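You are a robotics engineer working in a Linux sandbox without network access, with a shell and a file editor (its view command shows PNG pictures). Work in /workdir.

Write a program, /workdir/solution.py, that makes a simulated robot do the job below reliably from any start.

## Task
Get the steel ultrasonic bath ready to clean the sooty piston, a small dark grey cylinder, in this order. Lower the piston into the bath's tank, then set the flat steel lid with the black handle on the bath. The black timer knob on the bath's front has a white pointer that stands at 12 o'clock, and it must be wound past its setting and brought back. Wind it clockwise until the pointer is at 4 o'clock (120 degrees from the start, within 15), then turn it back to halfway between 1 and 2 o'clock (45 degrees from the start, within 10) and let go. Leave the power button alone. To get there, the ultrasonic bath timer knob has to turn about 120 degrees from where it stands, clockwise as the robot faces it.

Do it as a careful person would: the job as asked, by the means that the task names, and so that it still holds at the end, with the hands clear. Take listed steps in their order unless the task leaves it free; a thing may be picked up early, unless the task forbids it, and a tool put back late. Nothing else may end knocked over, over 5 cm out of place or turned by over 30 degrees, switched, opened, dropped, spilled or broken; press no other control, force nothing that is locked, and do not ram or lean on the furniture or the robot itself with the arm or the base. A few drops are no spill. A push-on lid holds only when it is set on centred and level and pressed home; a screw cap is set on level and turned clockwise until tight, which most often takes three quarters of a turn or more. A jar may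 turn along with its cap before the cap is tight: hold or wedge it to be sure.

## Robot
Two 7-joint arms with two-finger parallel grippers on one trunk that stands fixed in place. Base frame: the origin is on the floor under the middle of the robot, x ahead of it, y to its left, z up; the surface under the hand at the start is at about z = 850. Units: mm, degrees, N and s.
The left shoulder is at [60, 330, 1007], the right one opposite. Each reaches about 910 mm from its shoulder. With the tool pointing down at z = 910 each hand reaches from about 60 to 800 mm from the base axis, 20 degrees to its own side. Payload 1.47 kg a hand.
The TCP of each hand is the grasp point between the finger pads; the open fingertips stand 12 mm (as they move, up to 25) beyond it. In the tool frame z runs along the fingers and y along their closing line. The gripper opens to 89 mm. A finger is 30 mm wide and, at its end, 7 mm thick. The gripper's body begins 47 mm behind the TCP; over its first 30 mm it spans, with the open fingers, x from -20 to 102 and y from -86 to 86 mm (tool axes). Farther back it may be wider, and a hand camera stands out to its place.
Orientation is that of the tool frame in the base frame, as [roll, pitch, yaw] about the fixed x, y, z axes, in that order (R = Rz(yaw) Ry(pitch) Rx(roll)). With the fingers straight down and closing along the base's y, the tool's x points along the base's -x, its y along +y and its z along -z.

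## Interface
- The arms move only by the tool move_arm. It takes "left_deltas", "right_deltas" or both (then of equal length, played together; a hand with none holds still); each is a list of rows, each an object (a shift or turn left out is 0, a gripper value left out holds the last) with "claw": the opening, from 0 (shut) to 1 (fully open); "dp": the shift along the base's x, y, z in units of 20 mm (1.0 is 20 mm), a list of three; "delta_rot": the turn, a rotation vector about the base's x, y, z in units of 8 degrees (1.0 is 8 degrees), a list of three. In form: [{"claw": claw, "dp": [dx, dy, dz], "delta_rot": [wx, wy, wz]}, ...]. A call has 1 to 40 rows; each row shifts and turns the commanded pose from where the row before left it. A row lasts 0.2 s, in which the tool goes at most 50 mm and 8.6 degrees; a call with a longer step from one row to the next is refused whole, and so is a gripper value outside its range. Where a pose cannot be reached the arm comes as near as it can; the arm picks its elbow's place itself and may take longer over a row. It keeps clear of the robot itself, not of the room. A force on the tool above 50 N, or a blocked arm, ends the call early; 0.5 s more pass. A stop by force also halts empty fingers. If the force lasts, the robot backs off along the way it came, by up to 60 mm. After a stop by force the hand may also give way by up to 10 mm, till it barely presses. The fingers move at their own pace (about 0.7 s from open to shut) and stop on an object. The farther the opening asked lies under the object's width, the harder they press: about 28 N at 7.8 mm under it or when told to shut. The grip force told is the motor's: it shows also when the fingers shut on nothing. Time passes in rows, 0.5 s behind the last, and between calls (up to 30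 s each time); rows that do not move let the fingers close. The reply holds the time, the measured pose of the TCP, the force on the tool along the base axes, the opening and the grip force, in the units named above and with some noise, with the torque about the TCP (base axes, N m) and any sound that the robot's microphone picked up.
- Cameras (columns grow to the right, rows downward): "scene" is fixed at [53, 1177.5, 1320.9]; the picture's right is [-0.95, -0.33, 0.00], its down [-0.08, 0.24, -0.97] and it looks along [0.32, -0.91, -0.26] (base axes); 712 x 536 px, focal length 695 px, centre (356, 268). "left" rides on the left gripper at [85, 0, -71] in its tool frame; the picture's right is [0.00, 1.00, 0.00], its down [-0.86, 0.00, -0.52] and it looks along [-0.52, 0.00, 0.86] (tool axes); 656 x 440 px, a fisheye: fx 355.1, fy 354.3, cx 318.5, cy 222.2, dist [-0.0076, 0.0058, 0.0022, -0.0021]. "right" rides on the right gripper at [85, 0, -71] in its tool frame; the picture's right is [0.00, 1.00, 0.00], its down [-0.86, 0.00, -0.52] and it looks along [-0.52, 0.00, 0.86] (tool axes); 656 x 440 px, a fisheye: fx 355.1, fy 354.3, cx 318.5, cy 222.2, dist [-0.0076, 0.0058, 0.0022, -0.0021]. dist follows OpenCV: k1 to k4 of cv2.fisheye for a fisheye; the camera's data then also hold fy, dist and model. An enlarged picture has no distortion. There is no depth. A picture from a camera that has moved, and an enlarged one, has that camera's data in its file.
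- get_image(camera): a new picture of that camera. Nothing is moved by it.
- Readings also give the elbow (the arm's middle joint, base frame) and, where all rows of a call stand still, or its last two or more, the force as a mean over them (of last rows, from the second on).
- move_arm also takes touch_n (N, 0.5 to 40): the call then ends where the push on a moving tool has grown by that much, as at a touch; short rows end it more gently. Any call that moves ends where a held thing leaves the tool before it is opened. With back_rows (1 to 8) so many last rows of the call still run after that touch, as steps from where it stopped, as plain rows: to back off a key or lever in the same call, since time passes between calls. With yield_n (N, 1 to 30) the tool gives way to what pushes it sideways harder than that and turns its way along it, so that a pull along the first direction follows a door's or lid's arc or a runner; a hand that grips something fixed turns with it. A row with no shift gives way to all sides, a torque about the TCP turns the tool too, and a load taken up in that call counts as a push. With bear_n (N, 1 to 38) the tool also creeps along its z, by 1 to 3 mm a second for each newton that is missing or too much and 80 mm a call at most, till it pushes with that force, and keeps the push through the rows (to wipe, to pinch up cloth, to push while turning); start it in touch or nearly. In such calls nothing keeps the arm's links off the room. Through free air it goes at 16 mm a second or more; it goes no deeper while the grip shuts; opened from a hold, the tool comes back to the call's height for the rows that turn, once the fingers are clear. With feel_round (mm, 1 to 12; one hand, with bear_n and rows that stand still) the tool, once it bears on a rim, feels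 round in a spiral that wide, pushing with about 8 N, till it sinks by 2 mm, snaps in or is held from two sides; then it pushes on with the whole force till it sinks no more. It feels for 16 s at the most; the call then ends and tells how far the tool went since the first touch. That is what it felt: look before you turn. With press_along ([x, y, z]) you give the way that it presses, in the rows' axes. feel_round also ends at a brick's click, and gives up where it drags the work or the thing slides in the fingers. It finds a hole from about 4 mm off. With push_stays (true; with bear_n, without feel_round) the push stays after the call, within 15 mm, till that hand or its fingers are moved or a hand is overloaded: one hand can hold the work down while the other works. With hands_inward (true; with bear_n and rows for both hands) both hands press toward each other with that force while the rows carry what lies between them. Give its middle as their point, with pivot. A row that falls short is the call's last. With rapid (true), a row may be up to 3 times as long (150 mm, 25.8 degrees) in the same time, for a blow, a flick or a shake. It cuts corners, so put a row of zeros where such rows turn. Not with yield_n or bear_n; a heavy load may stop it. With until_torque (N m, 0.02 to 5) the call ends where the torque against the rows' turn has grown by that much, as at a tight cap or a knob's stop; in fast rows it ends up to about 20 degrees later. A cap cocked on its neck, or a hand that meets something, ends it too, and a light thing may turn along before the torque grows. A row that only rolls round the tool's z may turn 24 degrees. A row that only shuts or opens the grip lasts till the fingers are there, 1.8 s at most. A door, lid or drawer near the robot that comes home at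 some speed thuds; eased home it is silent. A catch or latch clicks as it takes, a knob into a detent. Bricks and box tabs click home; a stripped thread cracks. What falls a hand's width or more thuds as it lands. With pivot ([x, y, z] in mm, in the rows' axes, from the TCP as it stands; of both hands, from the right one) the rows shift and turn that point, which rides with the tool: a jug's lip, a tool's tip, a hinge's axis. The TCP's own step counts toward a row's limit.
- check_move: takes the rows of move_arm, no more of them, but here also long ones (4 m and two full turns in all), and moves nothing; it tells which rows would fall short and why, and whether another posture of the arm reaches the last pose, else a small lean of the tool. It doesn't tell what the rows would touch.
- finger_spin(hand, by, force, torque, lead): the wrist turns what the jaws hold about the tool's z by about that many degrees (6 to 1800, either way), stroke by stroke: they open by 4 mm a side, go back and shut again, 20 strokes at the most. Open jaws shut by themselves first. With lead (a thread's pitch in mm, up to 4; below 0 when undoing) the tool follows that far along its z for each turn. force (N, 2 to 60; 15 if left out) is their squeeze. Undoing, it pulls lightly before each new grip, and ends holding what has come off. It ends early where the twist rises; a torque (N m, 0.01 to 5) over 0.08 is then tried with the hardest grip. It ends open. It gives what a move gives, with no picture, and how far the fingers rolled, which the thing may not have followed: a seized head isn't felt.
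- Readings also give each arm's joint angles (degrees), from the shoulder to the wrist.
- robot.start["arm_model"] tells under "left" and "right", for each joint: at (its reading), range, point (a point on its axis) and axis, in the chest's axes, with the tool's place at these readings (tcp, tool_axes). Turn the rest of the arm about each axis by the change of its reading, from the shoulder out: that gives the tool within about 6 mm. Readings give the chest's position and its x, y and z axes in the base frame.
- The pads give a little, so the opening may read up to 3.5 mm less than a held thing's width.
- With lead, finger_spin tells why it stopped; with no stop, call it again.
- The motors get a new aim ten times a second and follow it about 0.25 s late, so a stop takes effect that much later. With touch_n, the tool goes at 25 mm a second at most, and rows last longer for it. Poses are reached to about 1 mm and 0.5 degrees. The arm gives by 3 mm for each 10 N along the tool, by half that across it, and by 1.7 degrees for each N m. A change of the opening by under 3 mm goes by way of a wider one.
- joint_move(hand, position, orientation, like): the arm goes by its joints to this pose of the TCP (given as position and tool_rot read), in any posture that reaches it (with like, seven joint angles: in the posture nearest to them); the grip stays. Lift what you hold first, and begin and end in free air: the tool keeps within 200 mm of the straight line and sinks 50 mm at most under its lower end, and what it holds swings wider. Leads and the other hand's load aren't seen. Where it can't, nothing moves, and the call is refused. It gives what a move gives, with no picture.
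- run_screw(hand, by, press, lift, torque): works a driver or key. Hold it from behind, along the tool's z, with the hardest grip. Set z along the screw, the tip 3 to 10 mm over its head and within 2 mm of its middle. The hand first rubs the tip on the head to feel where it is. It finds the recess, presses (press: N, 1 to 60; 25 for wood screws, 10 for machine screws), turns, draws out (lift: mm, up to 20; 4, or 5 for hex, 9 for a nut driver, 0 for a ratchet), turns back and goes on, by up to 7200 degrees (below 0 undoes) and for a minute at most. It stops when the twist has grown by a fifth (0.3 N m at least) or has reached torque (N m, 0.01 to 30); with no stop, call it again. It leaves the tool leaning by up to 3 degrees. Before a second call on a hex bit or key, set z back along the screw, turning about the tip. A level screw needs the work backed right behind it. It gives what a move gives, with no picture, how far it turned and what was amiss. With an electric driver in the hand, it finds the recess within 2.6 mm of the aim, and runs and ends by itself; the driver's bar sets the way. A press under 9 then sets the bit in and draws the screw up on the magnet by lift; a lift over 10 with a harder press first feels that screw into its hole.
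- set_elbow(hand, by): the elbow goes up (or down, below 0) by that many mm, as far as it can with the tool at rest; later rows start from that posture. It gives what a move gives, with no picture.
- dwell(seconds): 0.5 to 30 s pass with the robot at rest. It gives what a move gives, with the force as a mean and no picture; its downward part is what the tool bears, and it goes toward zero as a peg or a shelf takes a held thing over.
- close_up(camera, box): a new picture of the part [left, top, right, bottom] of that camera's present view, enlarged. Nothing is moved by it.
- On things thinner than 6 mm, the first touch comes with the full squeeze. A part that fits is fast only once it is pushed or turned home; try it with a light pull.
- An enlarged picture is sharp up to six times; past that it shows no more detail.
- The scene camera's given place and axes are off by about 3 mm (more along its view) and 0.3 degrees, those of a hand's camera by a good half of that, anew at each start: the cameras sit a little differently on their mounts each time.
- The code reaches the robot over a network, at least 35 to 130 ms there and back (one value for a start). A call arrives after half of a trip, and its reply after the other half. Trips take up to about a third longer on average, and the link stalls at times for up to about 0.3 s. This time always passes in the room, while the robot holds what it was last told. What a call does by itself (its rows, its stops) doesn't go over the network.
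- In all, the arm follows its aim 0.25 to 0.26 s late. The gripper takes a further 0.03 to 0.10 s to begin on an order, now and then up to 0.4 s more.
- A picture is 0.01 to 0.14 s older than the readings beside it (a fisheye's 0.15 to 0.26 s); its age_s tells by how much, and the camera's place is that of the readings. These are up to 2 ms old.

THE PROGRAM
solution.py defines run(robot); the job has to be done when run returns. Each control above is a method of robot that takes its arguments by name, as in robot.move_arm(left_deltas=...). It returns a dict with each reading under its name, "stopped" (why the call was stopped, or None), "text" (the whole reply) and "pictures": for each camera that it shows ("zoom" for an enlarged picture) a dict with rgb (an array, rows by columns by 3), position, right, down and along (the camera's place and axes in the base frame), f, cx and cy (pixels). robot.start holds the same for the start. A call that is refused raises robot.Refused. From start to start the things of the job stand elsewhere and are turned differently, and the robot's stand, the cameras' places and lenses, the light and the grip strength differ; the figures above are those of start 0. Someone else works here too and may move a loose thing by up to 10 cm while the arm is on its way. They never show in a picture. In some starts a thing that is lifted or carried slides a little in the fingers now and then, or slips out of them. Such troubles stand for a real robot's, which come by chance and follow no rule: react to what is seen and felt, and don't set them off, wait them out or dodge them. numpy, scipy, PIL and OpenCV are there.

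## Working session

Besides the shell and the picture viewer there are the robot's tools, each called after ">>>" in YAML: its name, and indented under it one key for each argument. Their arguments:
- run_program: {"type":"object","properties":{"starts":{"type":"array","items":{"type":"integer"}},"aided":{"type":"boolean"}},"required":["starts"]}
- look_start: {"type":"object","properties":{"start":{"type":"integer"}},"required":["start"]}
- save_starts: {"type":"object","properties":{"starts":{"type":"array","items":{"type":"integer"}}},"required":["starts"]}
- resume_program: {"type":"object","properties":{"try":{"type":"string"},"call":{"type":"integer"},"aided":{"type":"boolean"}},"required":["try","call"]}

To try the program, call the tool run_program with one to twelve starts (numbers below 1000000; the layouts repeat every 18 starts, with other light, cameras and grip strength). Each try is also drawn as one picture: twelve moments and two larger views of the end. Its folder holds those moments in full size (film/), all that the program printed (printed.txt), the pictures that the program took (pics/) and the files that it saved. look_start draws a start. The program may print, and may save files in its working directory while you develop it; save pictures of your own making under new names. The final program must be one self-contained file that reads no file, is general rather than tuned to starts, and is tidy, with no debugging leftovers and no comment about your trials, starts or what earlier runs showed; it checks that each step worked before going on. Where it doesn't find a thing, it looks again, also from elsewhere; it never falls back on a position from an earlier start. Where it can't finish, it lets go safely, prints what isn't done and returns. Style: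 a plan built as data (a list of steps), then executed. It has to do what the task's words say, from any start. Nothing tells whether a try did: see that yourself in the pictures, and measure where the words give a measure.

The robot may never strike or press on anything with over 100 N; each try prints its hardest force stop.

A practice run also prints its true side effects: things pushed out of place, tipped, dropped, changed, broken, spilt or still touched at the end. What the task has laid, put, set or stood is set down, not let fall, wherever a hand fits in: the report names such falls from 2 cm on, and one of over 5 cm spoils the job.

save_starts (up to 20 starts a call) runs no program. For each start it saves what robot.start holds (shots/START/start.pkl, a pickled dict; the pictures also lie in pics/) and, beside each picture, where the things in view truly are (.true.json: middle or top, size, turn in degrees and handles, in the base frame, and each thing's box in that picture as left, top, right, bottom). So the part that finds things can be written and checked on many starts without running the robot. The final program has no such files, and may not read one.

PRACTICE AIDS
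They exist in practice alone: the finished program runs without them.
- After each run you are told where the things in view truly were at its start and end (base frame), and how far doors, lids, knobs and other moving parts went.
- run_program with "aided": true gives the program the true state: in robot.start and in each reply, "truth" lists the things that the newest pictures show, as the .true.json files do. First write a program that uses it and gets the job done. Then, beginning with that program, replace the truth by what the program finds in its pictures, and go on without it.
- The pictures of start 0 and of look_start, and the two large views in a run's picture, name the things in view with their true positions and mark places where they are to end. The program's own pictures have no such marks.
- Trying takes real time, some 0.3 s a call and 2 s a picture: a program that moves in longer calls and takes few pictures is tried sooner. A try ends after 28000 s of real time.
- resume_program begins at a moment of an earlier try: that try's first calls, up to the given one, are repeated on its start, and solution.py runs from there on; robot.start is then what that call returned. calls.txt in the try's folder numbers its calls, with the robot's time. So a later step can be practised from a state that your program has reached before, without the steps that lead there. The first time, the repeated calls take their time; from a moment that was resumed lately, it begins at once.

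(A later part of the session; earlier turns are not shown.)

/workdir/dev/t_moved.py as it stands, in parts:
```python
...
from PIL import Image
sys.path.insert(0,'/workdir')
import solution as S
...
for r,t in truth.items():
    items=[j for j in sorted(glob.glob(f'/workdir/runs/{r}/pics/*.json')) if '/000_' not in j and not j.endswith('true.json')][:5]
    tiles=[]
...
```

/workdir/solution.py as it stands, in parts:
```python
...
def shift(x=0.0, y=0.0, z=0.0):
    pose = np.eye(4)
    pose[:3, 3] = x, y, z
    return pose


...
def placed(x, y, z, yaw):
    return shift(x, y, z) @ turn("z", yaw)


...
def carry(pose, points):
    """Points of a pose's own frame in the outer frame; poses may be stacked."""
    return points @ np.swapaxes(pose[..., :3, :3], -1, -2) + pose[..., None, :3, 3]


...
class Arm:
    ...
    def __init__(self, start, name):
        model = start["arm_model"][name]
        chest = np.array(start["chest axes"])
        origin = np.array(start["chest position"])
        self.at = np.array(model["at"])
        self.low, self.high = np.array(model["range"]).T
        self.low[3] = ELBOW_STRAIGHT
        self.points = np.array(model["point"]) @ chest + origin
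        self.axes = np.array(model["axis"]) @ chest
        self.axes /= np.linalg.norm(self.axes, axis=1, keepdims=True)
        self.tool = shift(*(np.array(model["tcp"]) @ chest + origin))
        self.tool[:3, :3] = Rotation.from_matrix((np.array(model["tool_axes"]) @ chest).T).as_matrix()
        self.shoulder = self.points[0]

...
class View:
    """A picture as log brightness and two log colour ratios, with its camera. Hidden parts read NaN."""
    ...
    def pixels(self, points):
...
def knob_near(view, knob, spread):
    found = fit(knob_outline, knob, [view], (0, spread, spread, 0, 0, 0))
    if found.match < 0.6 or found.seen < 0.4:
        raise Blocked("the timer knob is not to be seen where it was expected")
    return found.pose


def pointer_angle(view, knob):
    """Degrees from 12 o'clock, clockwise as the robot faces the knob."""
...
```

View /tmp/moved.png

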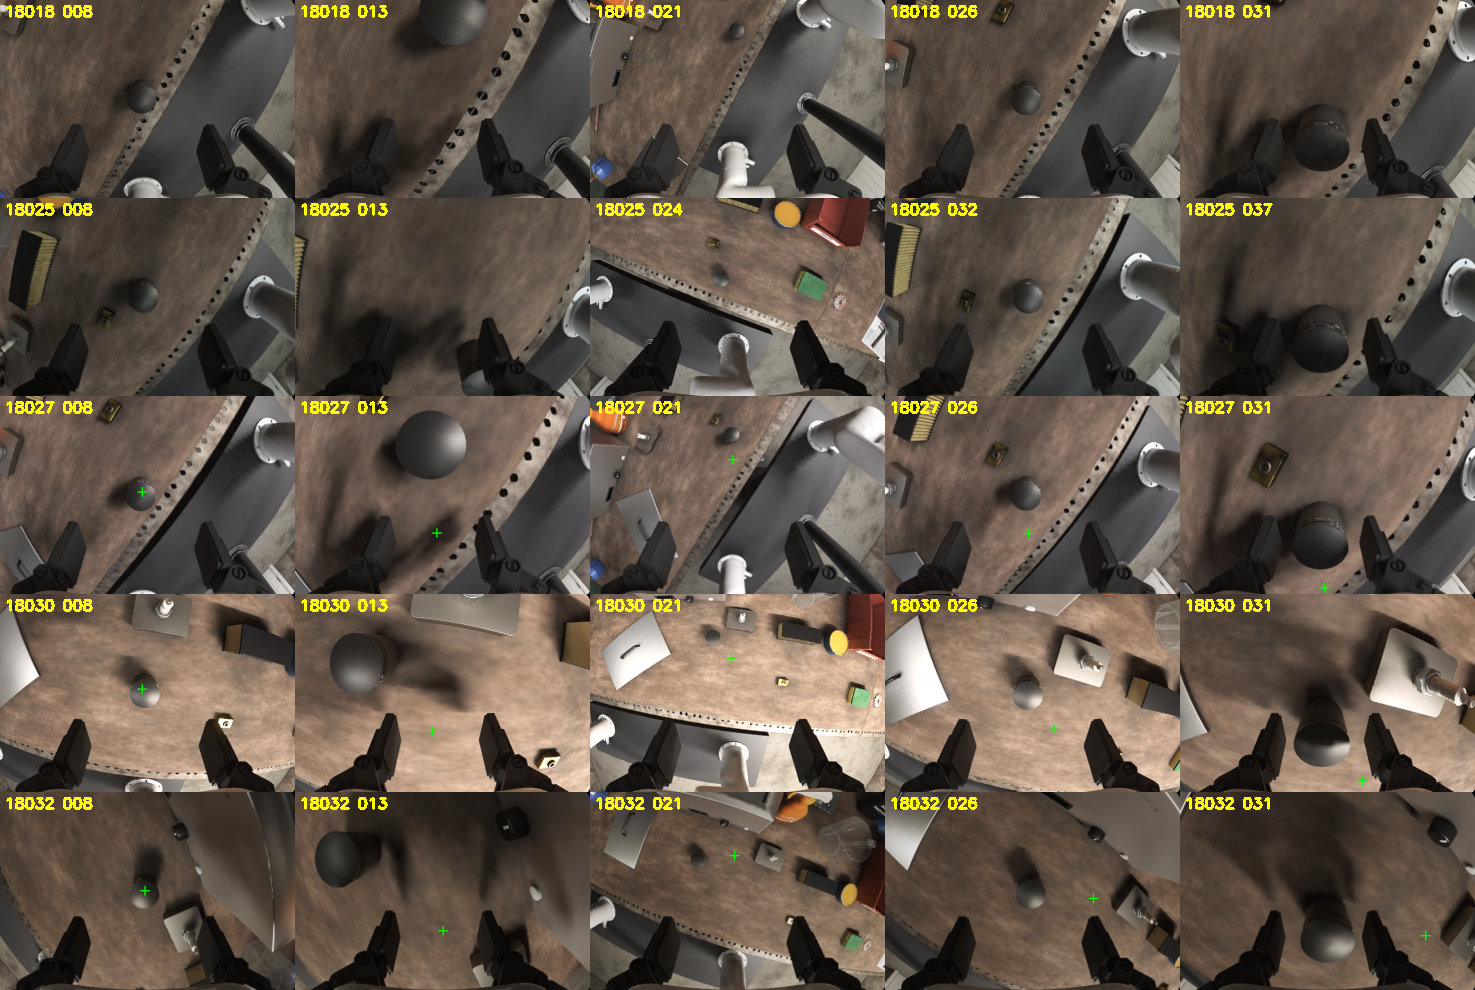

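>>> run_program:
  starts: [54001,54002,54003,54004,54005,54006,54007,54008,54009,54010,54011,54012]

```text
start 54001: the program ran to its end; ended at 208 s after 95 calls; force stops 0; side effects: none; picture: runs/018_start54001/film.png
truly, at the start (base frame, mm): sooty piston middle [279.0, -201.0, 873.0], turned 35.0 degrees; bath lid middle [330.0, 341.0, 866.0], turned -171.0 degrees; ultrasonic bath middle [650.0, 160.0, 940.0], turned -90.0 degrees; ultrasonic bath timer knob middle [553.0, 126.0, 882.0], turned to 0.0 degrees (shut 0.0, open 270.0); degreaser bottle trigger middle [640.0, 9.0, 1030.0], turned to -0.0 degrees (shut 0.0, open 20.0); new spark plug middle [510.0, -30.0, 894.0], turned -90.0 degrees; brass jet block middle [350.0, -180.0, 858.0], turned -90.0 degrees; new air filter middle [500.0, -200.0, 877.0], turned -86.0 degrees; spark plug stand middle [510.0, -30.0, 861.0], turned -90.0 degrees; degreaser bottle middle [650.0, -20.0, 962.0], turned -70.0 degrees; measuring jug middle [650.0, -220.0, 922.0], turned -70.0 degrees
truly, at the end (base frame, mm): bath lid middle [651.0, 155.0, 1046.0], turned -90.0 degrees; ultrasonic bath middle [649.0, 160.0, 940.0], turned -90.0 degrees; ultrasonic bath timer knob middle [553.0, 126.0, 882.0], turned to 45.9 degrees (shut 0.0, open 270.0); degreaser bottle trigger middle [640.0, 9.0, 1030.0], turned to -0.0 degrees (shut 0.0, open 20.0); ultrasonic bath power button middle [559.0, 65.0, 876.0], slid to -0.0 (shut 0.0, open 2.0); new spark plug middle [510.0, -30.0, 894.0], turned -90.0 degrees; spark plug stand middle [510.0, -30.0, 861.0], turned -90.0 degrees; degreaser bottle middle [650.0, -20.0, 962.0], turned -70.0 degrees; spare sprocket middle [350.0, -650.0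, 852.0], turned -90.0 degrees; sponge middle [350.0, -500.0, 866.0]; spindle nut middle [648.0, 316.0, 859.0], turned 170.0 degrees; new air filter middle [500.0, -200.0, 877.0], turned -86.0 degrees
truly, parts that move: ultrasonic bath timer knob turns from 0 (shut) to 270 (open) degrees: 0 at the start, 0 to 120.9 on the way, 45.9 at the end; degreaser bottle trigger turns from 0 (shut) to 20 (open) degrees: -0 at the start, -0 to -0 on the way, -0 at the end; ultrasonic bath power button slides from 0 (shut) to 2 (open) mm: -0 at the start, -0 to -0 on the way, -0 at the end; bottom third small-parts cabinet drawer slides from 0 (shut) to 125 (open) mm: 0 at the start, 0 to 0 on the way, 0 at the end; bottom second small-parts cabinet drawer slides from 0 (shut) to 125 (open) mm: 0 at the start, 0 to 0 on the way, 0 at the end; bottom right small-parts cabinet drawer slides from 0 (shut) to 125 (open) mm: 0 at the start, 0 to 0 on the way, 0 at the end; kitchen scale tare button slides from 0 (shut) to 2 (open) mm: -0 at the start, -0 to -0 on the way, -0 at the end; vice jaw slides from 0 (shut) to 80 (open) mm: 0 at the start, 0 to 0 on the way, 0 at the end
Done: the piston is in the tank, the lid is on and the timer is set.

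start 54002: the program ran to its end; ended at 202 s after 95 calls; force stops 0; side effects: none; picture: runs/018_start54002/film.png
truly, at the start (base frame, mm): sooty piston middle [260.0, -27.0, 873.0], turned 154.0 degrees; bath lid middle [315.0, 439.0, 866.0], turned 51.0 degrees; ultrasonic bath middle [650.0, 160.0, 940.0], turned -90.0 degrees; ultrasonic bath timer knob middle [553.0, 126.0, 882.0], turned to 0.0 degrees (shut 0.0, open 270.0); degreaser bottle trigger middle [640.0, 9.0, 1030.0], turned to -0.0 degrees (shut 0.0, open 20.0); new spark plug middle [510.0, -30.0, 894.0], turned -90.0 degrees; spark plug stand middle [510.0, -30.0, 861.0], turned -90.0 degrees; brass jet block middle [350.0, -180.0, 858.0], turned -90.0 degrees; degreaser bottle middle [650.0, -20.0, 962.0], turned -70.0 degrees; new air filter middle [500.0, -200.0, 877.0], turned -86.0 degrees; measuring jug middle [650.0, -220.0, 922.0], turned -70.0 degrees
truly, at the end (base frame, mm): bath lid middle [649.0, 157.0, 1046.0], turned 90.0 degrees; ultrasonic bath middle [649.0, 160.0, 940.0], turned -90.0 degrees; ultrasonic bath timer knob middle [553.0, 126.0, 882.0], turned to 45.1 degrees (shut 0.0, open 270.0); degreaser bottle trigger middle [640.0, 9.0, 1030.0], turned to -0.0 degrees (shut 0.0, open 20.0); ultrasonic bath power button middle [559.0, 65.0, 876.0], slid to -0.0 (shut 0.0, open 2.0); new spark plug middle [510.0, -30.0, 894.0], turned -90.0 degrees; spark plug stand middle [510.0, -30.0, 861.0], turned -90.0 degrees; degreaser bottle middle [650.0, -20.0, 962.0], turned -70.0 degrees; spare sprocket middle [350.0, -650.0, 852.0], turned -90.0 degrees; sponge middle [350.0, -500.0, 866.0]; brass jet block middle [350.0, -180.0, 858.0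], turned -90.0 degrees; new air filter middle [500.0, -200.0, 877.0], turned -86.0 degrees
truly, parts that move: ultrasonic bath timer knob turns from 0 (shut) to 270 (open) degrees: 0 at the start, 0 to 119.6 on the way, 45.1 at the end; degreaser bottle trigger turns from 0 (shut) to 20 (open) degrees: -0 at the start, -0 to -0 on the way, -0 at the end; ultrasonic bath power button slides from 0 (shut) to 2 (open) mm: -0 at the start, -0 to -0 on the way, -0 at the end; bottom third small-parts cabinet drawer slides from 0 (shut) to 125 (open) mm: 0 at the start, 0 to 0 on the way, 0 at the end; bottom second small-parts cabinet drawer slides from 0 (shut) to 125 (open) mm: 0 at the start, 0 to 0 on the way, 0 at the end; bottom right small-parts cabinet drawer slides from 0 (shut) to 125 (open) mm: 0 at the start, 0 to 0 on the way, 0 at the end; kitchen scale tare button slides from 0 (shut) to 2 (open) mm: -0 at the start, -0 to -0 on the way, -0 at the end; vice jaw slides from 0 (shut) to 80 (open) mm: 0 at the start, 0 to 0 on the way, 0 at the end
Done: the piston is in the tank, the lid is on and the timer is set.

start 54003: the program ran to its end; ended at 216 s after 104 calls; force stops 0; side effects: none; picture: runs/018_start54003/film.png
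truly, at the start (base frame, mm): sooty piston middle [529.0, -73.0, 873.0], turned 54.0 degrees; bath lid middle [560.0, 333.0, 866.0], turned 19.0 degrees; ultrasonic bath middle [750.0, 60.0, 940.0], turned -90.0 degrees; ultrasonic bath timer knob middle [653.0, 26.0, 882.0], turned to 0.0 degrees (shut 0.0, open 270.0)
truly, at the end (base frame, mm): bath lid middle [750.0, 60.0, 1046.0], turned 89.0 degrees; ultrasonic bath middle [749.0, 60.0, 940.0], turned -90.0 degrees; ultrasonic bath timer knob middle [653.0, 26.0, 882.0], turned to 45.9 degrees (shut 0.0, open 270.0); degreaser bottle trigger middle [740.0, -91.0, 1030.0], turned to -0.0 degrees (shut 0.0, open 20.0); ultrasonic bath power button middle [659.0, -35.0, 876.0], slid to -0.0 (shut 0.0, open 2.0); new spark plug middle [610.0, -130.0, 894.0], turned -90.0 degrees; spark plug stand middle [610.0, -130.0, 861.0], turned -90.0 degrees; degreaser bottle middle [750.0, -120.0, 962.0], turned -70.0 degrees; sponge middle [450.0, -600.0, 866.0]; spindle nut middle [748.0, 216.0, 859.0], turned 170.0 degrees; brass jet block middle [450.0, -280.0, 858.0], turned -90.0 degrees; new air filter middle [600.0, -300.0, 877.0], turned -86.0 degrees; spare sprocket middle [450.0, -750.0, 852.0], turned -90.0 degrees
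truly, parts that move: ultrasonic bath timer knob turns from 0 (shut) to 270 (open) degrees: 0 at the start, 0 to 123.1 on the way, 45.9 at the end; degreaser bottle trigger turns from 0 (shut) to 20 (open) degrees: -0 at the start, -0 to -0 on the way, -0 at the end; ultrasonic bath power button slides from 0 (shut) to 2 (open) mm: -0 at the start, -0 to -0 on the way, -0 at the end; kitchen scale tare button slides from 0 (shut) to 2 (open) mm: -0 at the start, -0 to -0 on the way, -0 at the end; bottom third small-parts cabinet drawer slides from 0 (shut) to 125 (open) mm: 0 at the start, 0 to 0 on the way, 0 at the end; bottom second small-parts cabinet drawer slides from 0 (shut) to 125 (open) mm: 0 at the start, 0 to 0 on the way, 0 at the end; bottom right small-parts cabinet drawer slides from 0 (shut) to 125 (open) mm: 0 at the start, 0 to 0 on the way, 0 at the end; vice jaw slides from 0 (shut) to 80 (open) mm: 0 at the start, 0 to 0 on the way, 0 at the end
Done: the piston is in the tank, the lid is on and the timer is set.

start 54004: the program ran to its end; ended at 256 s after 114 calls; force stops 0; side effects: none; picture: runs/018_start54004/film.png
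truly, at the start (base frame, mm): sooty piston middle [544.0, -146.0, 873.0], turned 86.0 degrees; bath lid middle [476.0, 157.0, 866.0], turned -12.0 degrees; ultrasonic bath middle [749.0, -40.0, 940.0], turned -90.0 degrees; ultrasonic bath timer knob middle [653.0, -74.0, 882.0], turned to 0.0 degrees (shut 0.0, open 270.0); brass jet block middle [450.0, -380.0, 858.0], turned -90.0 degrees; new spark plug middle [610.0, -230.0, 894.0], turned -90.0 degrees
truly, at the end (base frame, mm): bath lid middle [752.0, -44.0, 1046.0], turned -90.0 degrees; ultrasonic bath middle [749.0, -41.0, 940.0], turned -90.0 degrees; ultrasonic bath timer knob middle [653.0, -74.0, 882.0], turned to 45.9 degrees (shut 0.0, open 270.0); degreaser bottle trigger middle [739.0, -191.0, 1030.0], turned to -0.0 degrees (shut 0.0, open 20.0); ultrasonic bath power button middle [659.0, -135.0, 876.0], slid to -0.0 (shut 0.0, open 2.0); new spark plug middle [610.0, -230.0, 894.0], turned -90.0 degrees; spark plug stand middle [610.0, -230.0, 861.0], turned -90.0 degrees; degreaser bottle middle [750.0, -220.0, 962.0], turned -70.0 degrees; spindle nut middle [748.0, 116.0, 859.0], turned 170.0 degrees; sponge middle [450.0, -700.0, 866.0]; brass jet block middle [450.0, -380.0, 858.0], turned -90.0 degrees; new air filter middle [600.0, -400.0, 877.0], turned -86.0 degrees
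truly, parts that move: ultrasonic bath timer knob turns from 0 (shut) to 270 (open) degrees: 0 at the start, 0 to 117.9 on the way, 45.9 at the end; degreaser bottle trigger turns from 0 (shut) to 20 (open) degrees: -0 at the start, -0 to -0 on the way, -0 at the end; vice jaw slides from 0 (shut) to 80 (open) mm: 0 at the start, 0 to 0 on the way, 0 at the end; vice screw bar turns from 0 (shut) to 200 (open) degrees: 0 at the start, 0 to 0 on the way, 0 at the end; ultrasonic bath power button slides from 0 (shut) to 2 (open) mm: -0 at the start, -0 to -0 on the way, -0 at the end; kitchen scale tare button slides from 0 (shut) to 2 (open) mm: -0 at the start, -0 to -0 on the way, -0 at the end; bottom third small-parts cabinet drawer slides from 0 (shut) to 125 (open) mm: 0 at the start, 0 to 0 on the way, 0 at the end; bottom second small-parts cabinet drawer slides from 0 (shut) to 125 (open) mm: 0 at the start, 0 to 0 on the way, 0 at the end
Done: the piston is in the tank, the lid is on and the timer is set.

start 54005: the program ran to its end; ended at 205 s after 95 calls; force stops 0; side effects: none; picture: runs/018_start54005/film.png
truly, at the start (base frame, mm): sooty piston middle [463.0, -141.0, 873.0], turned -74.0 degrees; bath lid middle [429.0, 639.0, 866.0], turned -94.0 degrees; ultrasonic bath middle [700.0, 310.0, 940.0], turned -90.0 degrees; ultrasonic bath timer knob middle [603.0, 276.0, 882.0], turned to 0.0 degrees (shut 0.0, open 270.0); degreaser bottle trigger middle [690.0, 159.0, 1030.0], turned to -0.0 degrees (shut 0.0, open 20.0); new air filter middle [550.0, -50.0, 877.0], turned -86.0 degrees; brass jet block middle [400.0, -30.0, 858.0], turned -90.0 degrees; new spark plug middle [560.0, 120.0, 894.0], turned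 -90.0 degrees; measuring jug middle [700.0, -70.0, 922.0], turned -70.0 degrees; degreaser bottle middle [700.0, 130.0, 962.0], turned -70.0 degrees; spark plug stand middle [560.0, 120.0, 861.0], turned -90.0 degrees; open grease tin middle [560.0, -190.0, 868.0], turned -90.0 degrees
truly, at the end (base frame, mm): bath lid middle [699.0, 309.0, 1046.0], turned -90.0 degrees; ultrasonic bath middle [699.0, 310.0, 940.0], turned -90.0 degrees; ultrasonic bath timer knob middle [603.0, 276.0, 882.0], turned to 45.7 degrees (shut 0.0, open 270.0); degreaser bottle trigger middle [690.0, 159.0, 1030.0], turned to -0.0 degrees (shut 0.0, open 20.0); ultrasonic bath power button middle [609.0, 215.0, 876.0], slid to -0.0 (shut 0.0, open 2.0); new spark plug middle [560.0, 120.0, 894.0], turned -90.0 degrees; spark plug stand middle [560.0, 120.0, 861.0], turned -90.0 degrees; degreaser bottle middle [700.0, 130.0, 962.0], turned -70.0 degrees; old spark plug middle [423.0, -864.0, 969.0], turned -84.0 degrees; spare sprocket middle [400.0, -500.0, 852.0], turned -90.0 degrees; new air filter middle [550.0, -50.0, 877.0], turned -86.0 degrees; brass jet block middle [400.0, -30.0, 858.0], turned -90.0 degrees; rusty footrest bar middle [382.0, -873.0, 859.0], turned -90.0 degrees
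truly, parts that move: ultrasonic bath timer knob turns from 0 (shut) to 270 (open) degrees: 0 at the start, 0 to 119.6 on the way, 45.7 at the end; degreaser bottle trigger turns from 0 (shut) to 20 (open) degrees: -0 at the start, -0 to -0 on the way, -0 at the end; kitchen scale tare button slides from 0 (shut) to 2 (open) mm: -0 at the start, -0 to -0 on the way, -0 at the end; ultrasonic bath power button slides from 0 (shut) to 2 (open) mm: -0 at the start, -0 to -0 on the way, -0 at the end; bottom third small-parts cabinet drawer slides from 0 (shut) to 125 (open) mm: 0 at the start, 0 to 0 on the way, 0 at the end; bottom second small-parts cabinet drawer slides from 0 (shut) to 125 (open) mm: 0 at the start, 0 to 0 on the way, 0 at the end; bottom right small-parts cabinet drawer slides from 0 (shut) to 125 (open) mm: 0 at the start, 0 to 0 on the way, 0 at the end; vice jaw slides from 0 (shut) to 80 (open) mm: 0 at the start, 0 to 0 on the way, 0 at the end
Done: the piston is in the tank, the lid is on and the timer is set.

start 54006: the program ran to its end; ended at 317 s after 145 calls; force stops 0; side effects: none; picture: runs/018_start54006/film.png
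truly, at the start (base frame, mm): sooty piston middle [315.0, -278.0, 873.0], turned 21.0 degrees; bath lid middle [389.0, 208.0, 866.0], turned 98.0 degrees; ultrasonic bath middle [650.0, -140.0, 940.0], turned -90.0 degrees; ultrasonic bath timer knob middle [553.0, -174.0, 882.0], turned to 0.0 degrees (shut 0.0, open 270.0); degreaser bottle trigger middle [640.0, -291.0, 1030.0], turned to -0.0 degrees (shut 0.0, open 20.0); new spark plug middle [510.0, -330.0, 894.0], turned -90.0 degrees
truly, at the end (base frame, mm): bath lid middle [650.0, -141.0, 1046.0], turned 89.0 degrees; ultrasonic bath middle [649.0, -140.0, 940.0], turned -90.0 degrees; ultrasonic bath timer knob middle [553.0, -174.0, 882.0], turned to 42.6 degrees (shut 0.0, open 270.0); degreaser bottle trigger middle [640.0, -291.0, 1030.0], turned to -0.0 degrees (shut 0.0, open 20.0); ultrasonic bath power button middle [559.0, -235.0, 876.0], slid to -0.0 (shut 0.0, open 2.0); new spark plug middle [510.0, -330.0, 894.0], turned -90.0 degrees; spark plug stand middle [510.0, -330.0, 861.0], turned -90.0 degrees; degreaser bottle middle [650.0, -320.0, 962.0], turned -70.0 degrees; brass jet block middle [350.0, -480.0, 858.0], turned -90.0 degrees; sponge middle [350.0, -800.0, 866.0]; new air filter middle [500.0, -500.0, 877.0], turned -86.0 degrees; open grease tin middle [510.0, -640.0, 868.0], turned -90.0 degrees
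truly, parts that move: ultrasonic bath timer knob turns from 0 (shut) to 270 (open) degrees: 0 at the start, 0 to 119.8 on the way, 42.6 at the end; degreaser bottle trigger turns from 0 (shut) to 20 (open) degrees: -0 at the start, -0 to -0 on the way, -0 at the end; vice jaw slides from 0 (shut) to 80 (open) mm: 0 at the start, 0 to 0 on the way, 0 at the end; vice screw bar turns from 0 (shut) to 200 (open) degrees: 0 at the start, 0 to 0 on the way, 0 at the end; ultrasonic bath power button slides from 0 (shut) to 2 (open) mm: -0 at the start, -0 to -0 on the way, -0 at the end; bottom third small-parts cabinet drawer slides from 0 (shut) to 125 (open) mm: 0 at the start, 0 to 0 on the way, 0 at the end; bottom second small-parts cabinet drawer slides from 0 (shut) to 125 (open) mm: 0 at the start, 0 to 0 on the way, 0 at the end; bottom right small-parts cabinet drawer slides from 0 (shut) to 125 (open) mm: 0 at the start, 0 to 0 on the way, 0 at the end
Could not turn the knob back to its setting: the pointer stayed 9 degrees from its mark.
Done: the piston is in the tank, the lid is on and the timer is set.

start 54007: the program ran to its end; ended at 192 s after 86 calls; force stops 0; side effects: none; picture: runs/018_start54007/film.png
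truly, at the start (base frame, mm): sooty piston middle [369.0, -203.0, 873.0], turned 88.0 degrees; bath lid middle [375.0, 594.0, 866.0], turned -155.0 degrees; ultrasonic bath middle [700.0, 210.0, 940.0], turned -90.0 degrees; ultrasonic bath timer knob middle [603.0, 176.0, 882.0], turned to 0.0 degrees (shut 0.0, open 270.0); brass jet block middle [400.0, -130.0, 858.0], turned -90.0 degrees; new air filter middle [550.0, -150.0, 877.0], turned -86.0 degrees; degreaser bottle trigger middle [690.0, 59.0, 1030.0], turned to -0.0 degrees (shut 0.0, open 20.0); new spark plug middle [560.0, 20.0, 894.0], turned -90.0 degrees; spark plug stand middle [560.0, 20.0, 861.0], turned -90.0 degrees; measuring jug middle [700.0, -170.0, 922.0], turned -70.0 degrees; open grease tin middle [560.0, -290.0, 868.0], turned -90.0 degrees; degreaser bottle middle [700.0, 30.0, 962.0], turned -70.0 degrees
truly, at the end (base frame, mm): bath lid middle [698.0, 212.0, 1046.0], turned -90.0 degrees; ultrasonic bath middle [699.0, 209.0, 940.0], turned -90.0 degrees; ultrasonic bath timer knob middle [603.0, 176.0, 882.0], turned to 42.5 degrees (shut 0.0, open 270.0); degreaser bottle trigger middle [690.0, 59.0, 1030.0], turned to -0.0 degrees (shut 0.0, open 20.0); ultrasonic bath power button middle [609.0, 115.0, 876.0], slid to -0.0 (shut 0.0, open 2.0); new spark plug middle [560.0, 20.0, 894.0], turned -90.0 degrees; spark plug stand middle [560.0, 20.0, 861.0], turned -90.0 degrees; degreaser bottle middle [700.0, 30.0, 962.0], turned -70.0 degrees; spare sprocket middle [400.0, -600.0, 852.0], turned -90.0 degrees; sponge middle [400.0, -450.0, 866.0]; brass jet block middle [400.0, -130.0, 858.0], turned -90.0 degrees; new air filter middle [550.0, -150.0, 877.0], turned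 -86.0 degrees
truly, parts that move: ultrasonic bath timer knob turns from 0 (shut) to 270 (open) degrees: 0 at the start, 0 to 119.7 on the way, 42.5 at the end; degreaser bottle trigger turns from 0 (shut) to 20 (open) degrees: -0 at the start, -0 to -0 on the way, -0 at the end; ultrasonic bath power button slides from 0 (shut) to 2 (open) mm: -0 at the start, -0 to -0 on the way, -0 at the end; bottom third small-parts cabinet drawer slides from 0 (shut) to 125 (open) mm: 0 at the start, 0 to 0 on the way, 0 at the end; bottom second small-parts cabinet drawer slides from 0 (shut) to 125 (open) mm: 0 at the start, 0 to 0 on the way, 0 at the end; bottom right small-parts cabinet drawer slides from 0 (shut) to 125 (open) mm: 0 at the start, 0 to 0 on the way, 0 at the end; third third small-parts cabinet drawer slides from 0 (shut) to 125 (open) mm: 0 at the start, 0 to 0 on the way, 0 at the end; kitchen scale tare button slides from 0 (shut) to 2 (open) mm: -0 at the start, -0 to -0 on the way, -0 at the end
Done: the piston is in the tank, the lid is on and the timer is set.

start 54008: the program ran to its end; ended at 200 s after 97 calls; force stops 0; side effects: none; picture: runs/018_start54008/film.png
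truly, at the start (base frame, mm): sooty piston middle [248.0, -206.0, 873.0], turned -92.0 degrees; bath lid middle [308.0, 113.0, 866.0], turned 98.0 degrees; ultrasonic bath middle [650.0, -140.0, 940.0], turned -90.0 degrees; ultrasonic bath timer knob middle [553.0, -174.0, 882.0], turned to 0.0 degrees (shut 0.0, open 270.0); degreaser bottle trigger middle [640.0, -291.0, 1030.0], turned to -0.0 degrees (shut 0.0, open 20.0); spindle nut middle [648.0, 16.0, 859.0], turned 170.0 degrees; wheel spindle middle [644.0, 110.0, 859.0], turned -88.0 degrees; new spark plug middle [510.0, -330.0, 894.0], turned -90.0 degrees; bottom left small-parts cabinet drawer middle [895.0, 45.0, 1299.0], slid to 0.0 (shut 0.0, open 125.0)
truly, at the end (base frame, mm): bath lid middle [652.0, -139.0, 1046.0], turned 89.0 degrees; ultrasonic bath middle [649.0, -140.0, 940.0], turned -90.0 degrees; ultrasonic bath timer knob middle [553.0, -174.0, 882.0], turned to 44.2 degrees (shut 0.0, open 270.0); degreaser bottle trigger middle [640.0, -291.0, 1030.0], turned to -0.0 degrees (shut 0.0, open 20.0); ultrasonic bath power button middle [559.0, -235.0, 876.0], slid to -0.0 (shut 0.0, open 2.0); new spark plug middle [510.0, -330.0, 894.0], turned -90.0 degrees; spark plug stand middle [510.0, -330.0, 861.0], turned -90.0 degrees; degreaser bottle middle [650.0, -320.0, 962.0], turned -70.0 degrees; brass jet block middle [350.0, -480.0, 858.0], turned -90.0 degrees; sponge middle [350.0, -800.0, 866.0]; new air filter middle [500.0, -500.0, 877.0], turned -86.0 degrees; open grease tin middle [510.0, -640.0, 868.0], turned -90.0 degrees
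truly, parts that move: ultrasonic bath timer knob turns from 0 (shut) to 270 (open) degrees: 0 at the start, 0 to 117.1 on the way, 44.2 at the end; degreaser bottle trigger turns from 0 (shut) to 20 (open) degrees: -0 at the start, -0 to -0 on the way, -0 at the end; bottom left small-parts cabinet drawer slides from 0 (shut) to 125 (open) mm: 0 at the start, 0 to 0 on the way, 0 at the end; vice jaw slides from 0 (shut) to 80 (open) mm: 0 at the start, 0 to 0 on the way, 0 at the end; vice screw bar turns from 0 (shut) to 200 (open) degrees: 0 at the start, 0 to 0 on the way, 0 at the end; ultrasonic bath power button slides from 0 (shut) to 2 (open) mm: -0 at the start, -0 to -0 on the way, -0 at the end; bottom third small-parts cabinet drawer slides from 0 (shut) to 125 (open) mm: 0 at the start, 0 to 0 on the way, 0 at the end; bottom second small-parts cabinet drawer slides from 0 (shut) to 125 (open) mm: 0 at the start, 0 to 0 on the way, 0 at the end
Done: the piston is in the tank, the lid is on and the timer is set.

start 54009: the program ran to its end; ended at 224 s after 113 calls; force stops 0; side effects: none; picture: runs/018_start54009/film.png
truly, at the start (base frame, mm): sooty piston middle [296.0, -49.0, 873.0], turned -128.0 degrees; bath lid middle [437.0, 308.0, 866.0], turned 138.0 degrees; ultrasonic bath middle [700.0, 210.0, 940.0], turned -90.0 degrees; ultrasonic bath timer knob middle [603.0, 176.0, 882.0], turned to 0.0 degrees (shut 0.0, open 270.0); brass jet block middle [400.0, -130.0, 858.0], turned -90.0 degrees; new spark plug middle [560.0, 20.0, 894.0], turned -90.0 degrees; degreaser bottle trigger middle [690.0, 59.0, 1030.0], turned to -0.0 degrees (shut 0.0, open 20.0); new air filter middle [550.0, -150.0,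 877.0], turned -86.0 degrees; spark plug stand middle [560.0, 20.0, 861.0], turned -90.0 degrees
truly, at the end (base frame, mm): bath lid middle [697.0, 207.0, 1046.0], turned 90.0 degrees; ultrasonic bath middle [699.0, 209.0, 940.0], turned -90.0 degrees; ultrasonic bath timer knob middle [603.0, 176.0, 882.0], turned to 43.0 degrees (shut 0.0, open 270.0); degreaser bottle trigger middle [690.0, 59.0, 1030.0], turned to -0.0 degrees (shut 0.0, open 20.0); ultrasonic bath power button middle [609.0, 115.0, 876.0], slid to -0.0 (shut 0.0, open 2.0); new spark plug middle [560.0, 20.0, 894.0], turned -90.0 degrees; spark plug stand middle [560.0, 20.0, 861.0], turned -90.0 degrees; degreaser bottle middle [700.0, 30.0, 962.0], turned -70.0 degrees; spare sprocket middle [400.0, -600.0, 852.0], turned -90.0 degrees; spindle nut middle [698.0, 366.0, 859.0], turned 170.0 degrees; sponge middle [400.0, -450.0, 866.0]; brass jet block middle [400.0, -130.0, 858.0], turned -90.0 degrees; new air filter middle [550.0, -150.0, 877.0], turned -86.0 degrees
truly, parts that move: ultrasonic bath timer knob turns from 0 (shut) to 270 (open) degrees: 0 at the start, 0 to 119.4 on the way, 43 at the end; degreaser bottle trigger turns from 0 (shut) to 20 (open) degrees: -0 at the start, -0 to -0 on the way, -0 at the end; ultrasonic bath power button slides from 0 (shut) to 2 (open) mm: -0 at the start, -0 to -0 on the way, -0 at the end; bottom third small-parts cabinet drawer slides from 0 (shut) to 125 (open) mm: 0 at the start, 0 to 0 on the way, 0 at the end; bottom second small-parts cabinet drawer slides from 0 (shut) to 125 (open) mm: 0 at the start, 0 to 0 on the way, 0 at the end; bottom right small-parts cabinet drawer slides from 0 (shut) to 125 (open) mm: 0 at the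 start, 0 to 0 on the way, 0 at the end; kitchen scale tare button slides from 0 (shut) to 2 (open) mm: -0 at the start, -0 to -0 on the way, -0 at the end
Could not pick up the piston: the piston is not where it was seen.
Done: the piston is in the tank, the lid is on and the timer is set.

start 54010: the program ran to its end; ended at 197 s after 95 calls; force stops 0; side effects: none; picture: runs/018_start54010/film.png
truly, at the start (base frame, mm): sooty piston middle [561.0, 161.0, 873.0], turned -23.0 degrees; bath lid middle [183.0, 607.0, 866.0], turned -20.0 degrees; ultrasonic bath middle [488.0, 714.0, 940.0], turned -45.0 degrees; ultrasonic bath timer knob middle [443.0, 622.0, 882.0], turned to 0.0 degrees (shut 0.0, open 270.0)
truly, at the end (base frame, mm): bath lid middle [488.0, 712.0, 1046.0], turned -45.0 degrees; ultrasonic bath middle [488.0, 714.0, 940.0], turned -45.0 degrees; ultrasonic bath timer knob middle [443.0, 622.0, 882.0], turned to 44.7 degrees (shut 0.0, open 270.0); degreaser bottle trigger middle [587.0, 600.0, 1030.0], turned to -0.0 degrees (shut 0.0, open 20.0); ultrasonic bath power button middle [491.0, 583.0, 876.0], slid to -0.0 (shut 0.0, open 2.0); new spark plug middle [523.0, 481.0, 894.0], turned -45.0 degrees; spark plug stand middle [523.0, 481.0, 861.0], turned -45.0 degrees; degreaser bottle middle [615.0, 587.0, 962.0], turned -25.0 degrees; spindle nut middle [376.0, 823.0, 859.0], turned -145.0 degrees; new air filter middle [636.0, 354.0, 877.0], turned -41.0 degrees; brass jet block middle [516.0, 262.0, 858.0], turned -45.0 degrees
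truly, parts that move: ultrasonic bath timer knob turns from 0 (shut) to 270 (open) degrees: 0 at the start, 0 to 120.8 on the way, 44.7 at the end; degreaser bottle trigger turns from 0 (shut) to 20 (open) degrees: -0 at the start, -0 to -0 on the way, -0 at the end; ultrasonic bath power button slides from 0 (shut) to 2 (open) mm: -0 at the start, -0 to -0 on the way, -0 at the end; bottom third small-parts cabinet drawer slides from 0 (shut) to 125 (open) mm: 0 at the start, 0 to 0 on the way, 0 at the end; bottom second small-parts cabinet drawer slides from 0 (shut) to 125 (open) mm: 0 at the start, 0 to 0 on the way, 0 at the end; bottom right small-parts cabinet drawer slides from 0 (shut) to 125 (open) mm: 0 at the start, 0 to 0 on the way, 0 at the end; kitchen scale tare button slides from 0 (shut) to 2 (open) mm: -0 at the start, -0 to -0 on the way, -0 at the end; vice jaw slides from 0 (shut) to 80 (open) mm: 0 at the start, 0 to 0 on the way, 0 at the end
Done: the piston is in the tank, the lid is on and the timer is set.

start 54011: the program ran to its end; ended at 311 s after 152 calls; force stops 0; side effects: none; picture: runs/018_start54011/film.png
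truly, at the start (base frame, mm): sooty piston middle [260.0, -69.0, 873.0], turned -81.0 degrees; bath lid middle [375.0, 405.0, 866.0], turned 108.0 degrees; ultrasonic bath middle [650.0, 160.0, 940.0], turned -90.0 degrees; ultrasonic bath timer knob middle [553.0, 126.0, 882.0], turned to 0.0 degrees (shut 0.0, open 270.0); degreaser bottle trigger middle [640.0, 9.0, 1030.0], turned to -0.0 degrees (shut 0.0, open 20.0); new spark plug middle [510.0, -30.0, 894.0], turned -90.0 degrees; brass jet block middle [350.0, -180.0, 858.0], turned -90.0 degrees; new air filter middle [500.0, -200.0, 877.0], turned -86.0 degrees; spark plug stand middle [510.0, -30.0, 861.0], turned -90.0 degrees; degreaser bottle middle [650.0, -20.0, 962.0], turned -70.0 degrees; measuring jug middle [650.0, -220.0, 922.0], turned -70.0 degrees
truly, at the end (base frame, mm): bath lid middle [650.0, 158.0, 1046.0], turned 90.0 degrees; ultrasonic bath middle [649.0, 160.0, 940.0], turned -90.0 degrees; ultrasonic bath timer knob middle [553.0, 126.0, 882.0], turned to 46.4 degrees (shut 0.0, open 270.0); degreaser bottle trigger middle [640.0, 9.0, 1030.0], turned to -0.0 degrees (shut 0.0, open 20.0); ultrasonic bath power button middle [559.0, 65.0, 876.0], slid to -0.0 (shut 0.0, open 2.0); new spark plug middle [510.0, -30.0, 894.0], turned -90.0 degrees; spark plug stand middle [510.0, -30.0, 861.0], turned -90.0 degrees; degreaser bottle middle [650.0, -20.0, 962.0], turned -70.0 degrees; spare sprocket middle [350.0, -650.0, 852.0], turned -90.0 degrees; sponge middle [350.0, -500.0, 866.0]; spindle nut middle [648.0, 316.0, 859.0], turned 170.0 degrees; brass jet block middle [350.0, -180.0, 858.0], turned -90.0 degrees; new air filter middle [500.0, -200.0, 877.0], turned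 -86.0 degrees
truly, parts that move: ultrasonic bath timer knob turns from 0 (shut) to 270 (open) degrees: 0 at the start, 0 to 120.6 on the way, 46.4 at the end; degreaser bottle trigger turns from 0 (shut) to 20 (open) degrees: -0 at the start, -0 to -0 on the way, -0 at the end; ultrasonic bath power button slides from 0 (shut) to 2 (open) mm: -0 at the start, -0 to -0 on the way, -0 at the end; bottom third small-parts cabinet drawer slides from 0 (shut) to 125 (open) mm: 0 at the start, 0 to 0 on the way, 0 at the end; bottom second small-parts cabinet drawer slides from 0 (shut) to 125 (open) mm: 0 at the start, 0 to 0 on the way, 0 at the end; bottom right small-parts cabinet drawer slides from 0 (shut) to 125 (open) mm: 0 at the start, 0 to 0 on the way, 0 at the end; kitchen scale tare button slides from 0 (shut) to 2 (open) mm: -0 at the start, -0 to -0 on the way, -0 at the end; vice jaw slides from 0 (shut) to 80 (open) mm: 0 at the start, 0 to 0 on the way, 0 at the end
Could not turn the knob back to its setting: the pointer stayed 12 degrees from its mark.
Done: the piston is in the tank, the lid is on and the timer is set.

start 54012: the program ran to its end; ended at 285 s after 143 calls; force stops 0; side effects: none; picture: runs/018_start54012/film.png
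truly, at the start (base frame, mm): sooty piston middle [445.0, -272.0, 873.0], turned 136.0 degrees; bath lid middle [436.0, 71.0, 866.0], turned -56.0 degrees; ultrasonic bath middle [700.0, -90.0, 940.0], turned -90.0 degrees; ultrasonic bath timer knob middle [603.0, -124.0, 882.0], turned to 0.0 degrees (shut 0.0, open 270.0); degreaser bottle trigger middle [690.0, -241.0, 1030.0], turned to -0.0 degrees (shut 0.0, open 20.0); brass jet block middle [400.0, -430.0, 858.0], turned -90.0 degrees; new spark plug middle [560.0, -280.0, 894.0], turned -90.0 degrees; spindle nut middle [698.0, 66.0, 859.0], turned 170.0 degrees; ultrasonic bath power button middle [609.0, -185.0, 876.0], slid to -0.0 (shut 0.0, open 2.0); spark plug stand middle [560.0, -280.0, 861.0], turned -90.0 degrees
truly, at the end (base frame, mm): bath lid middle [700.0, -92.0, 1046.0], turned -89.0 degrees; ultrasonic bath middle [699.0, -90.0, 940.0], turned -90.0 degrees; ultrasonic bath timer knob middle [603.0, -124.0, 882.0], turned to 44.3 degrees (shut 0.0, open 270.0); degreaser bottle trigger middle [690.0, -241.0, 1030.0], turned to -0.0 degrees (shut 0.0, open 20.0); ultrasonic bath power button middle [609.0, -185.0, 876.0], slid to -0.0 (shut 0.0, open 2.0); new spark plug middle [560.0, -280.0, 894.0], turned -90.0 degrees; spark plug stand middle [560.0, -280.0, 861.0], turned -90.0 degrees; degreaser bottle middle [700.0, -270.0, 962.0], turned -70.0 degrees; sponge middle [400.0, -750.0, 866.0]; brass jet block middle [400.0, -430.0, 858.0], turned -90.0 degrees; new air filter middle [550.0, -450.0, 877.0], turned -86.0 degrees
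truly, parts that move: ultrasonic bath timer knob turns from 0 (shut) to 270 (open) degrees: 0 at the start, 0 to 120.2 on the way, 44.3 at the end; degreaser bottle trigger turns from 0 (shut) to 20 (open) degrees: -0 at the start, -0 to -0 on the way, -0 at the end; ultrasonic bath power button slides from 0 (shut) to 2 (open) mm: -0 at the start, -0 to -0 on the way, -0 at the end; vice jaw slides from 0 (shut) to 80 (open) mm: 0 at the start, 0 to 0 on the way, 0 at the end; vice screw bar turns from 0 (shut) to 200 (open) degrees: 0 at the start, 0 to 0 on the way, 0 at the end; kitchen scale tare button slides from 0 (shut) to 2 (open) mm: -0 at the start, -0 to -0 on the way, -0 at the end; bottom third small-parts cabinet drawer slides from 0 (shut) to 125 (open) mm: 0 at the start, 0 to 0 on the way, 0 at the end; bottom second small-parts cabinet drawer slides from 0 (shut) to 125 (open) mm: 0 at the start, 0 to 0 on the way, 0 at the end
Could not set the lid on the bath: it slipped out of the right hand.
Could not see the lid square on the bath: the lid is off by 354 mm and 33 degrees.
Could not set the lid on the bath: it slipped out of the right hand.
Could not see the lid square on the bath: the lid is off by 350 mm and 35 degrees.
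Done: the piston is in the tank, the lid is on and the timer is set.
```

```bash
cd /workdir; cat > dev/t_knobpics.py <<'EOF'
import glob, json, sys, numpy as np, cv2
from PIL import Image
sys.path.insert(0,'/workdir')
import solution as S
def load(j):
    d=json.load(open(j)); im=np.array(Image.open(j[:-5]+'.png').convert('RGB'))
    pic={k:(np.array(v) if isinstance(v,list) else v) for k,v in d.items()}; pic['rgb']=im
    return pic
BATH={1:(650,160,0),2:(650,160,0),3:(750,60,0),4:(749,-40,0),5:(700,310,0),6:(650,-140,0),7:(700,210,0),8:(650,-140,0),9:(700,210,0),10:(488,714,45),11:(650,160,0),12:(700,-90,0),13:(650,160,0),14:(649,-90,0),15:(650,60,0),16:(700,210,0),17:(749,-40,0)}
if __name__=='__main__':
  rows=[]
  for r in sys.argv[1:]:
    lay=int(r.split('start')[1])%18
    x,y,a=BATH[lay]; knob=S.placed(x-0.5,y,1030,a)@S.shift(*S.KNOB_AT)
    tiles=[]; k=None
    for j in sorted(glob.glob(f'/workdir/runs/{r}/pics/*.json')):
        if j.endswith('true.json'): continue
        d=json.load(open(j))
        if np.linalg.norm(np.array(d['position'])-knob[:3,3])>200 or d['position'][2]>1000: continue
        pic=load(j); v=S.View(pic)
        try:
            k=S.knob_near(v,knob,7); ang=S.pointer_angle(v,k)
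        except S.Trouble as e: ang=np.nan; k=knob
        c=v.pixels(S.carry(k,np.array([[-16,0,0.]])))[0]
        im=cv2.getRectSubPix(pic['rgb'],(90,90),(float(c[0]),float(c[1])))
        im=cv2.resize(im,(150,150),interpolation=cv2.INTER_CUBIC)
        im=(255*(im/255.)**0.7).astype(np.uint8)
        cv2.putText(im,f"{j.split('/')[-1][:3]} {ang:.0f}",(4,16),0,0.5,(255,255,0),2)
        print(r,j.split('/')[-1],round(ang,1),np.round(k[:3,3],1),np.round(d['position']))
        tiles.append(im)
    tiles=(tiles+[np.zeros_like(tiles[0])]*10)[:10]
    rows.append(np.hstack(tiles))
  Image.fromarray(np.vstack(rows)).save('/tmp/k.png')
EOF
python dev/t_knobpics.py 018_start54006 018_start54011 018_start54004 018_start54003
```

```text
018_start54006 065_left.json -1.8 [ 561.5 -174.9  880.9] [ 378. -178.  879.]
018_start54006 067_left.json -1.7 [ 561.5 -174.7  880.7] [ 378. -178.  879.]
018_start54006 090_left.json 117.8 [ 561.5 -174.3  880.8] [ 376. -176.  881.]
018_start54006 091_left.json 118.7 [ 561.5 -174.4  880.8] [ 376. -176.  881.]
018_start54006 108_left.json 41.7 [ 561.5 -174.7  880.5] [ 375. -176.  880.]
018_start54006 119_left.json 38.4 [ 561.5 -174.6  880.6] [ 374. -177.  881.]
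018_start54006 129_left.json 34.3 [ 561.5 -174.6  880.2] [ 374. -178.  882.]
018_start54006 138_left.json 37.8 [ 561.5 -174.4  880.7] [ 378. -175.  882.]
018_start54006 140_left.json 36.8 [ 561.5 -174.4  880.7] [ 378. -175.  882.]
018_start54006 156_left.json 121.0 [ 561.5 -174.6  881. ] [ 377. -175.  881.]
018_start54006 157_left.json 120.8 [ 561.5 -174.7  881.1] [ 377. -175.  881.]
018_start54006 173_left.json 44.5 [ 561.5 -174.4  880.7] [ 375. -174.  882.]
018_start54011 061_left.json 0.1 [561.5 124.1 880.2] [379. 125. 882.]
018_start54011 063_left.json -0.1 [561.5 125.2 879.5] [379. 125. 882.]
018_start54011 087_left.json 121.0 [561.5 125.3 879.4] [376. 126. 881.]
018_start54011 088_left.json 120.3 [561.5 125.3 879.3] [376. 126. 881.]
018_start54011 105_left.json 53.0 [561.5 125.2 879.5] [376. 124. 883.]
018_start54011 116_left.json 40.0 [561.5 125.2 879.4] [373. 121. 882.]
018_start54011 126_left.json 31.7 [561.5 125.3 879.2] [374. 122. 882.]
018_start54011 135_left.json 31.4 [561.5 125.6 879.5] [377. 124. 880.]
018_start54011 137_left.json 31.7 [561.5 125.6 879.4] [377. 124. 880.]
018_start54011 153_left.json 122.6 [561.5 125.3 879.4] [376. 125. 880.]
018_start54011 154_left.json 122.0 [561.5 125.4 879.3] [376. 125. 880.]
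018_start54011 170_left.json 39.8 [561.5 125.5 879.2] [374. 125. 880.]
018_start54011 180_left.json 47.6 [561.5 125.7 879.4] [375. 126. 879.]
018_start54004 088_left.json -1.0 [660.5 -73.1 881.5] [472. -72. 880.]
018_start54004 090_left.json -1.3 [660.5 -73.  881.2] [472. -72. 881.]
018_start54004 113_left.json 115.7 [660.5 -73.  881.4] [472. -72. 880.]
018_start54004 114_left.json 115.8 [660.5 -73.2 881.3] [472. -72. 880.]
018_start54004 130_left.json 40.4 [660.5 -73.  881.4] [472. -73. 881.]
018_start54004 140_left.json 47.8 [660.5 -73.  881.1] [470. -72. 881.]
018_start54003 013_left.json nan [661.5  26.  882. ] [ 572. -109.  996.]
018_start54003 061_left.json 0.4 [661.5  26.2 879.1] [475.  28. 880.]
018_start54003 063_left.json 1.5 [661.5  26.3 879. ] [475.  28. 880.]
018_start54003 086_left.json 114.9 [661.5  26.2 879.1] [474.  29. 879.]
018_start54003 097_left.json 121.3 [661.5  26.  879.2] [473.  26. 880.]
018_start54003 098_left.json 121.6 [661.5  26.2 878.9] [473.  26. 880.]
018_start54003 115_left.json 50.5 [661.5  26.2 879.2] [473.  26. 880.]
018_start54003 126_left.json 44.5 [661.5  26.1 879.2] [472.  26. 880.]
```

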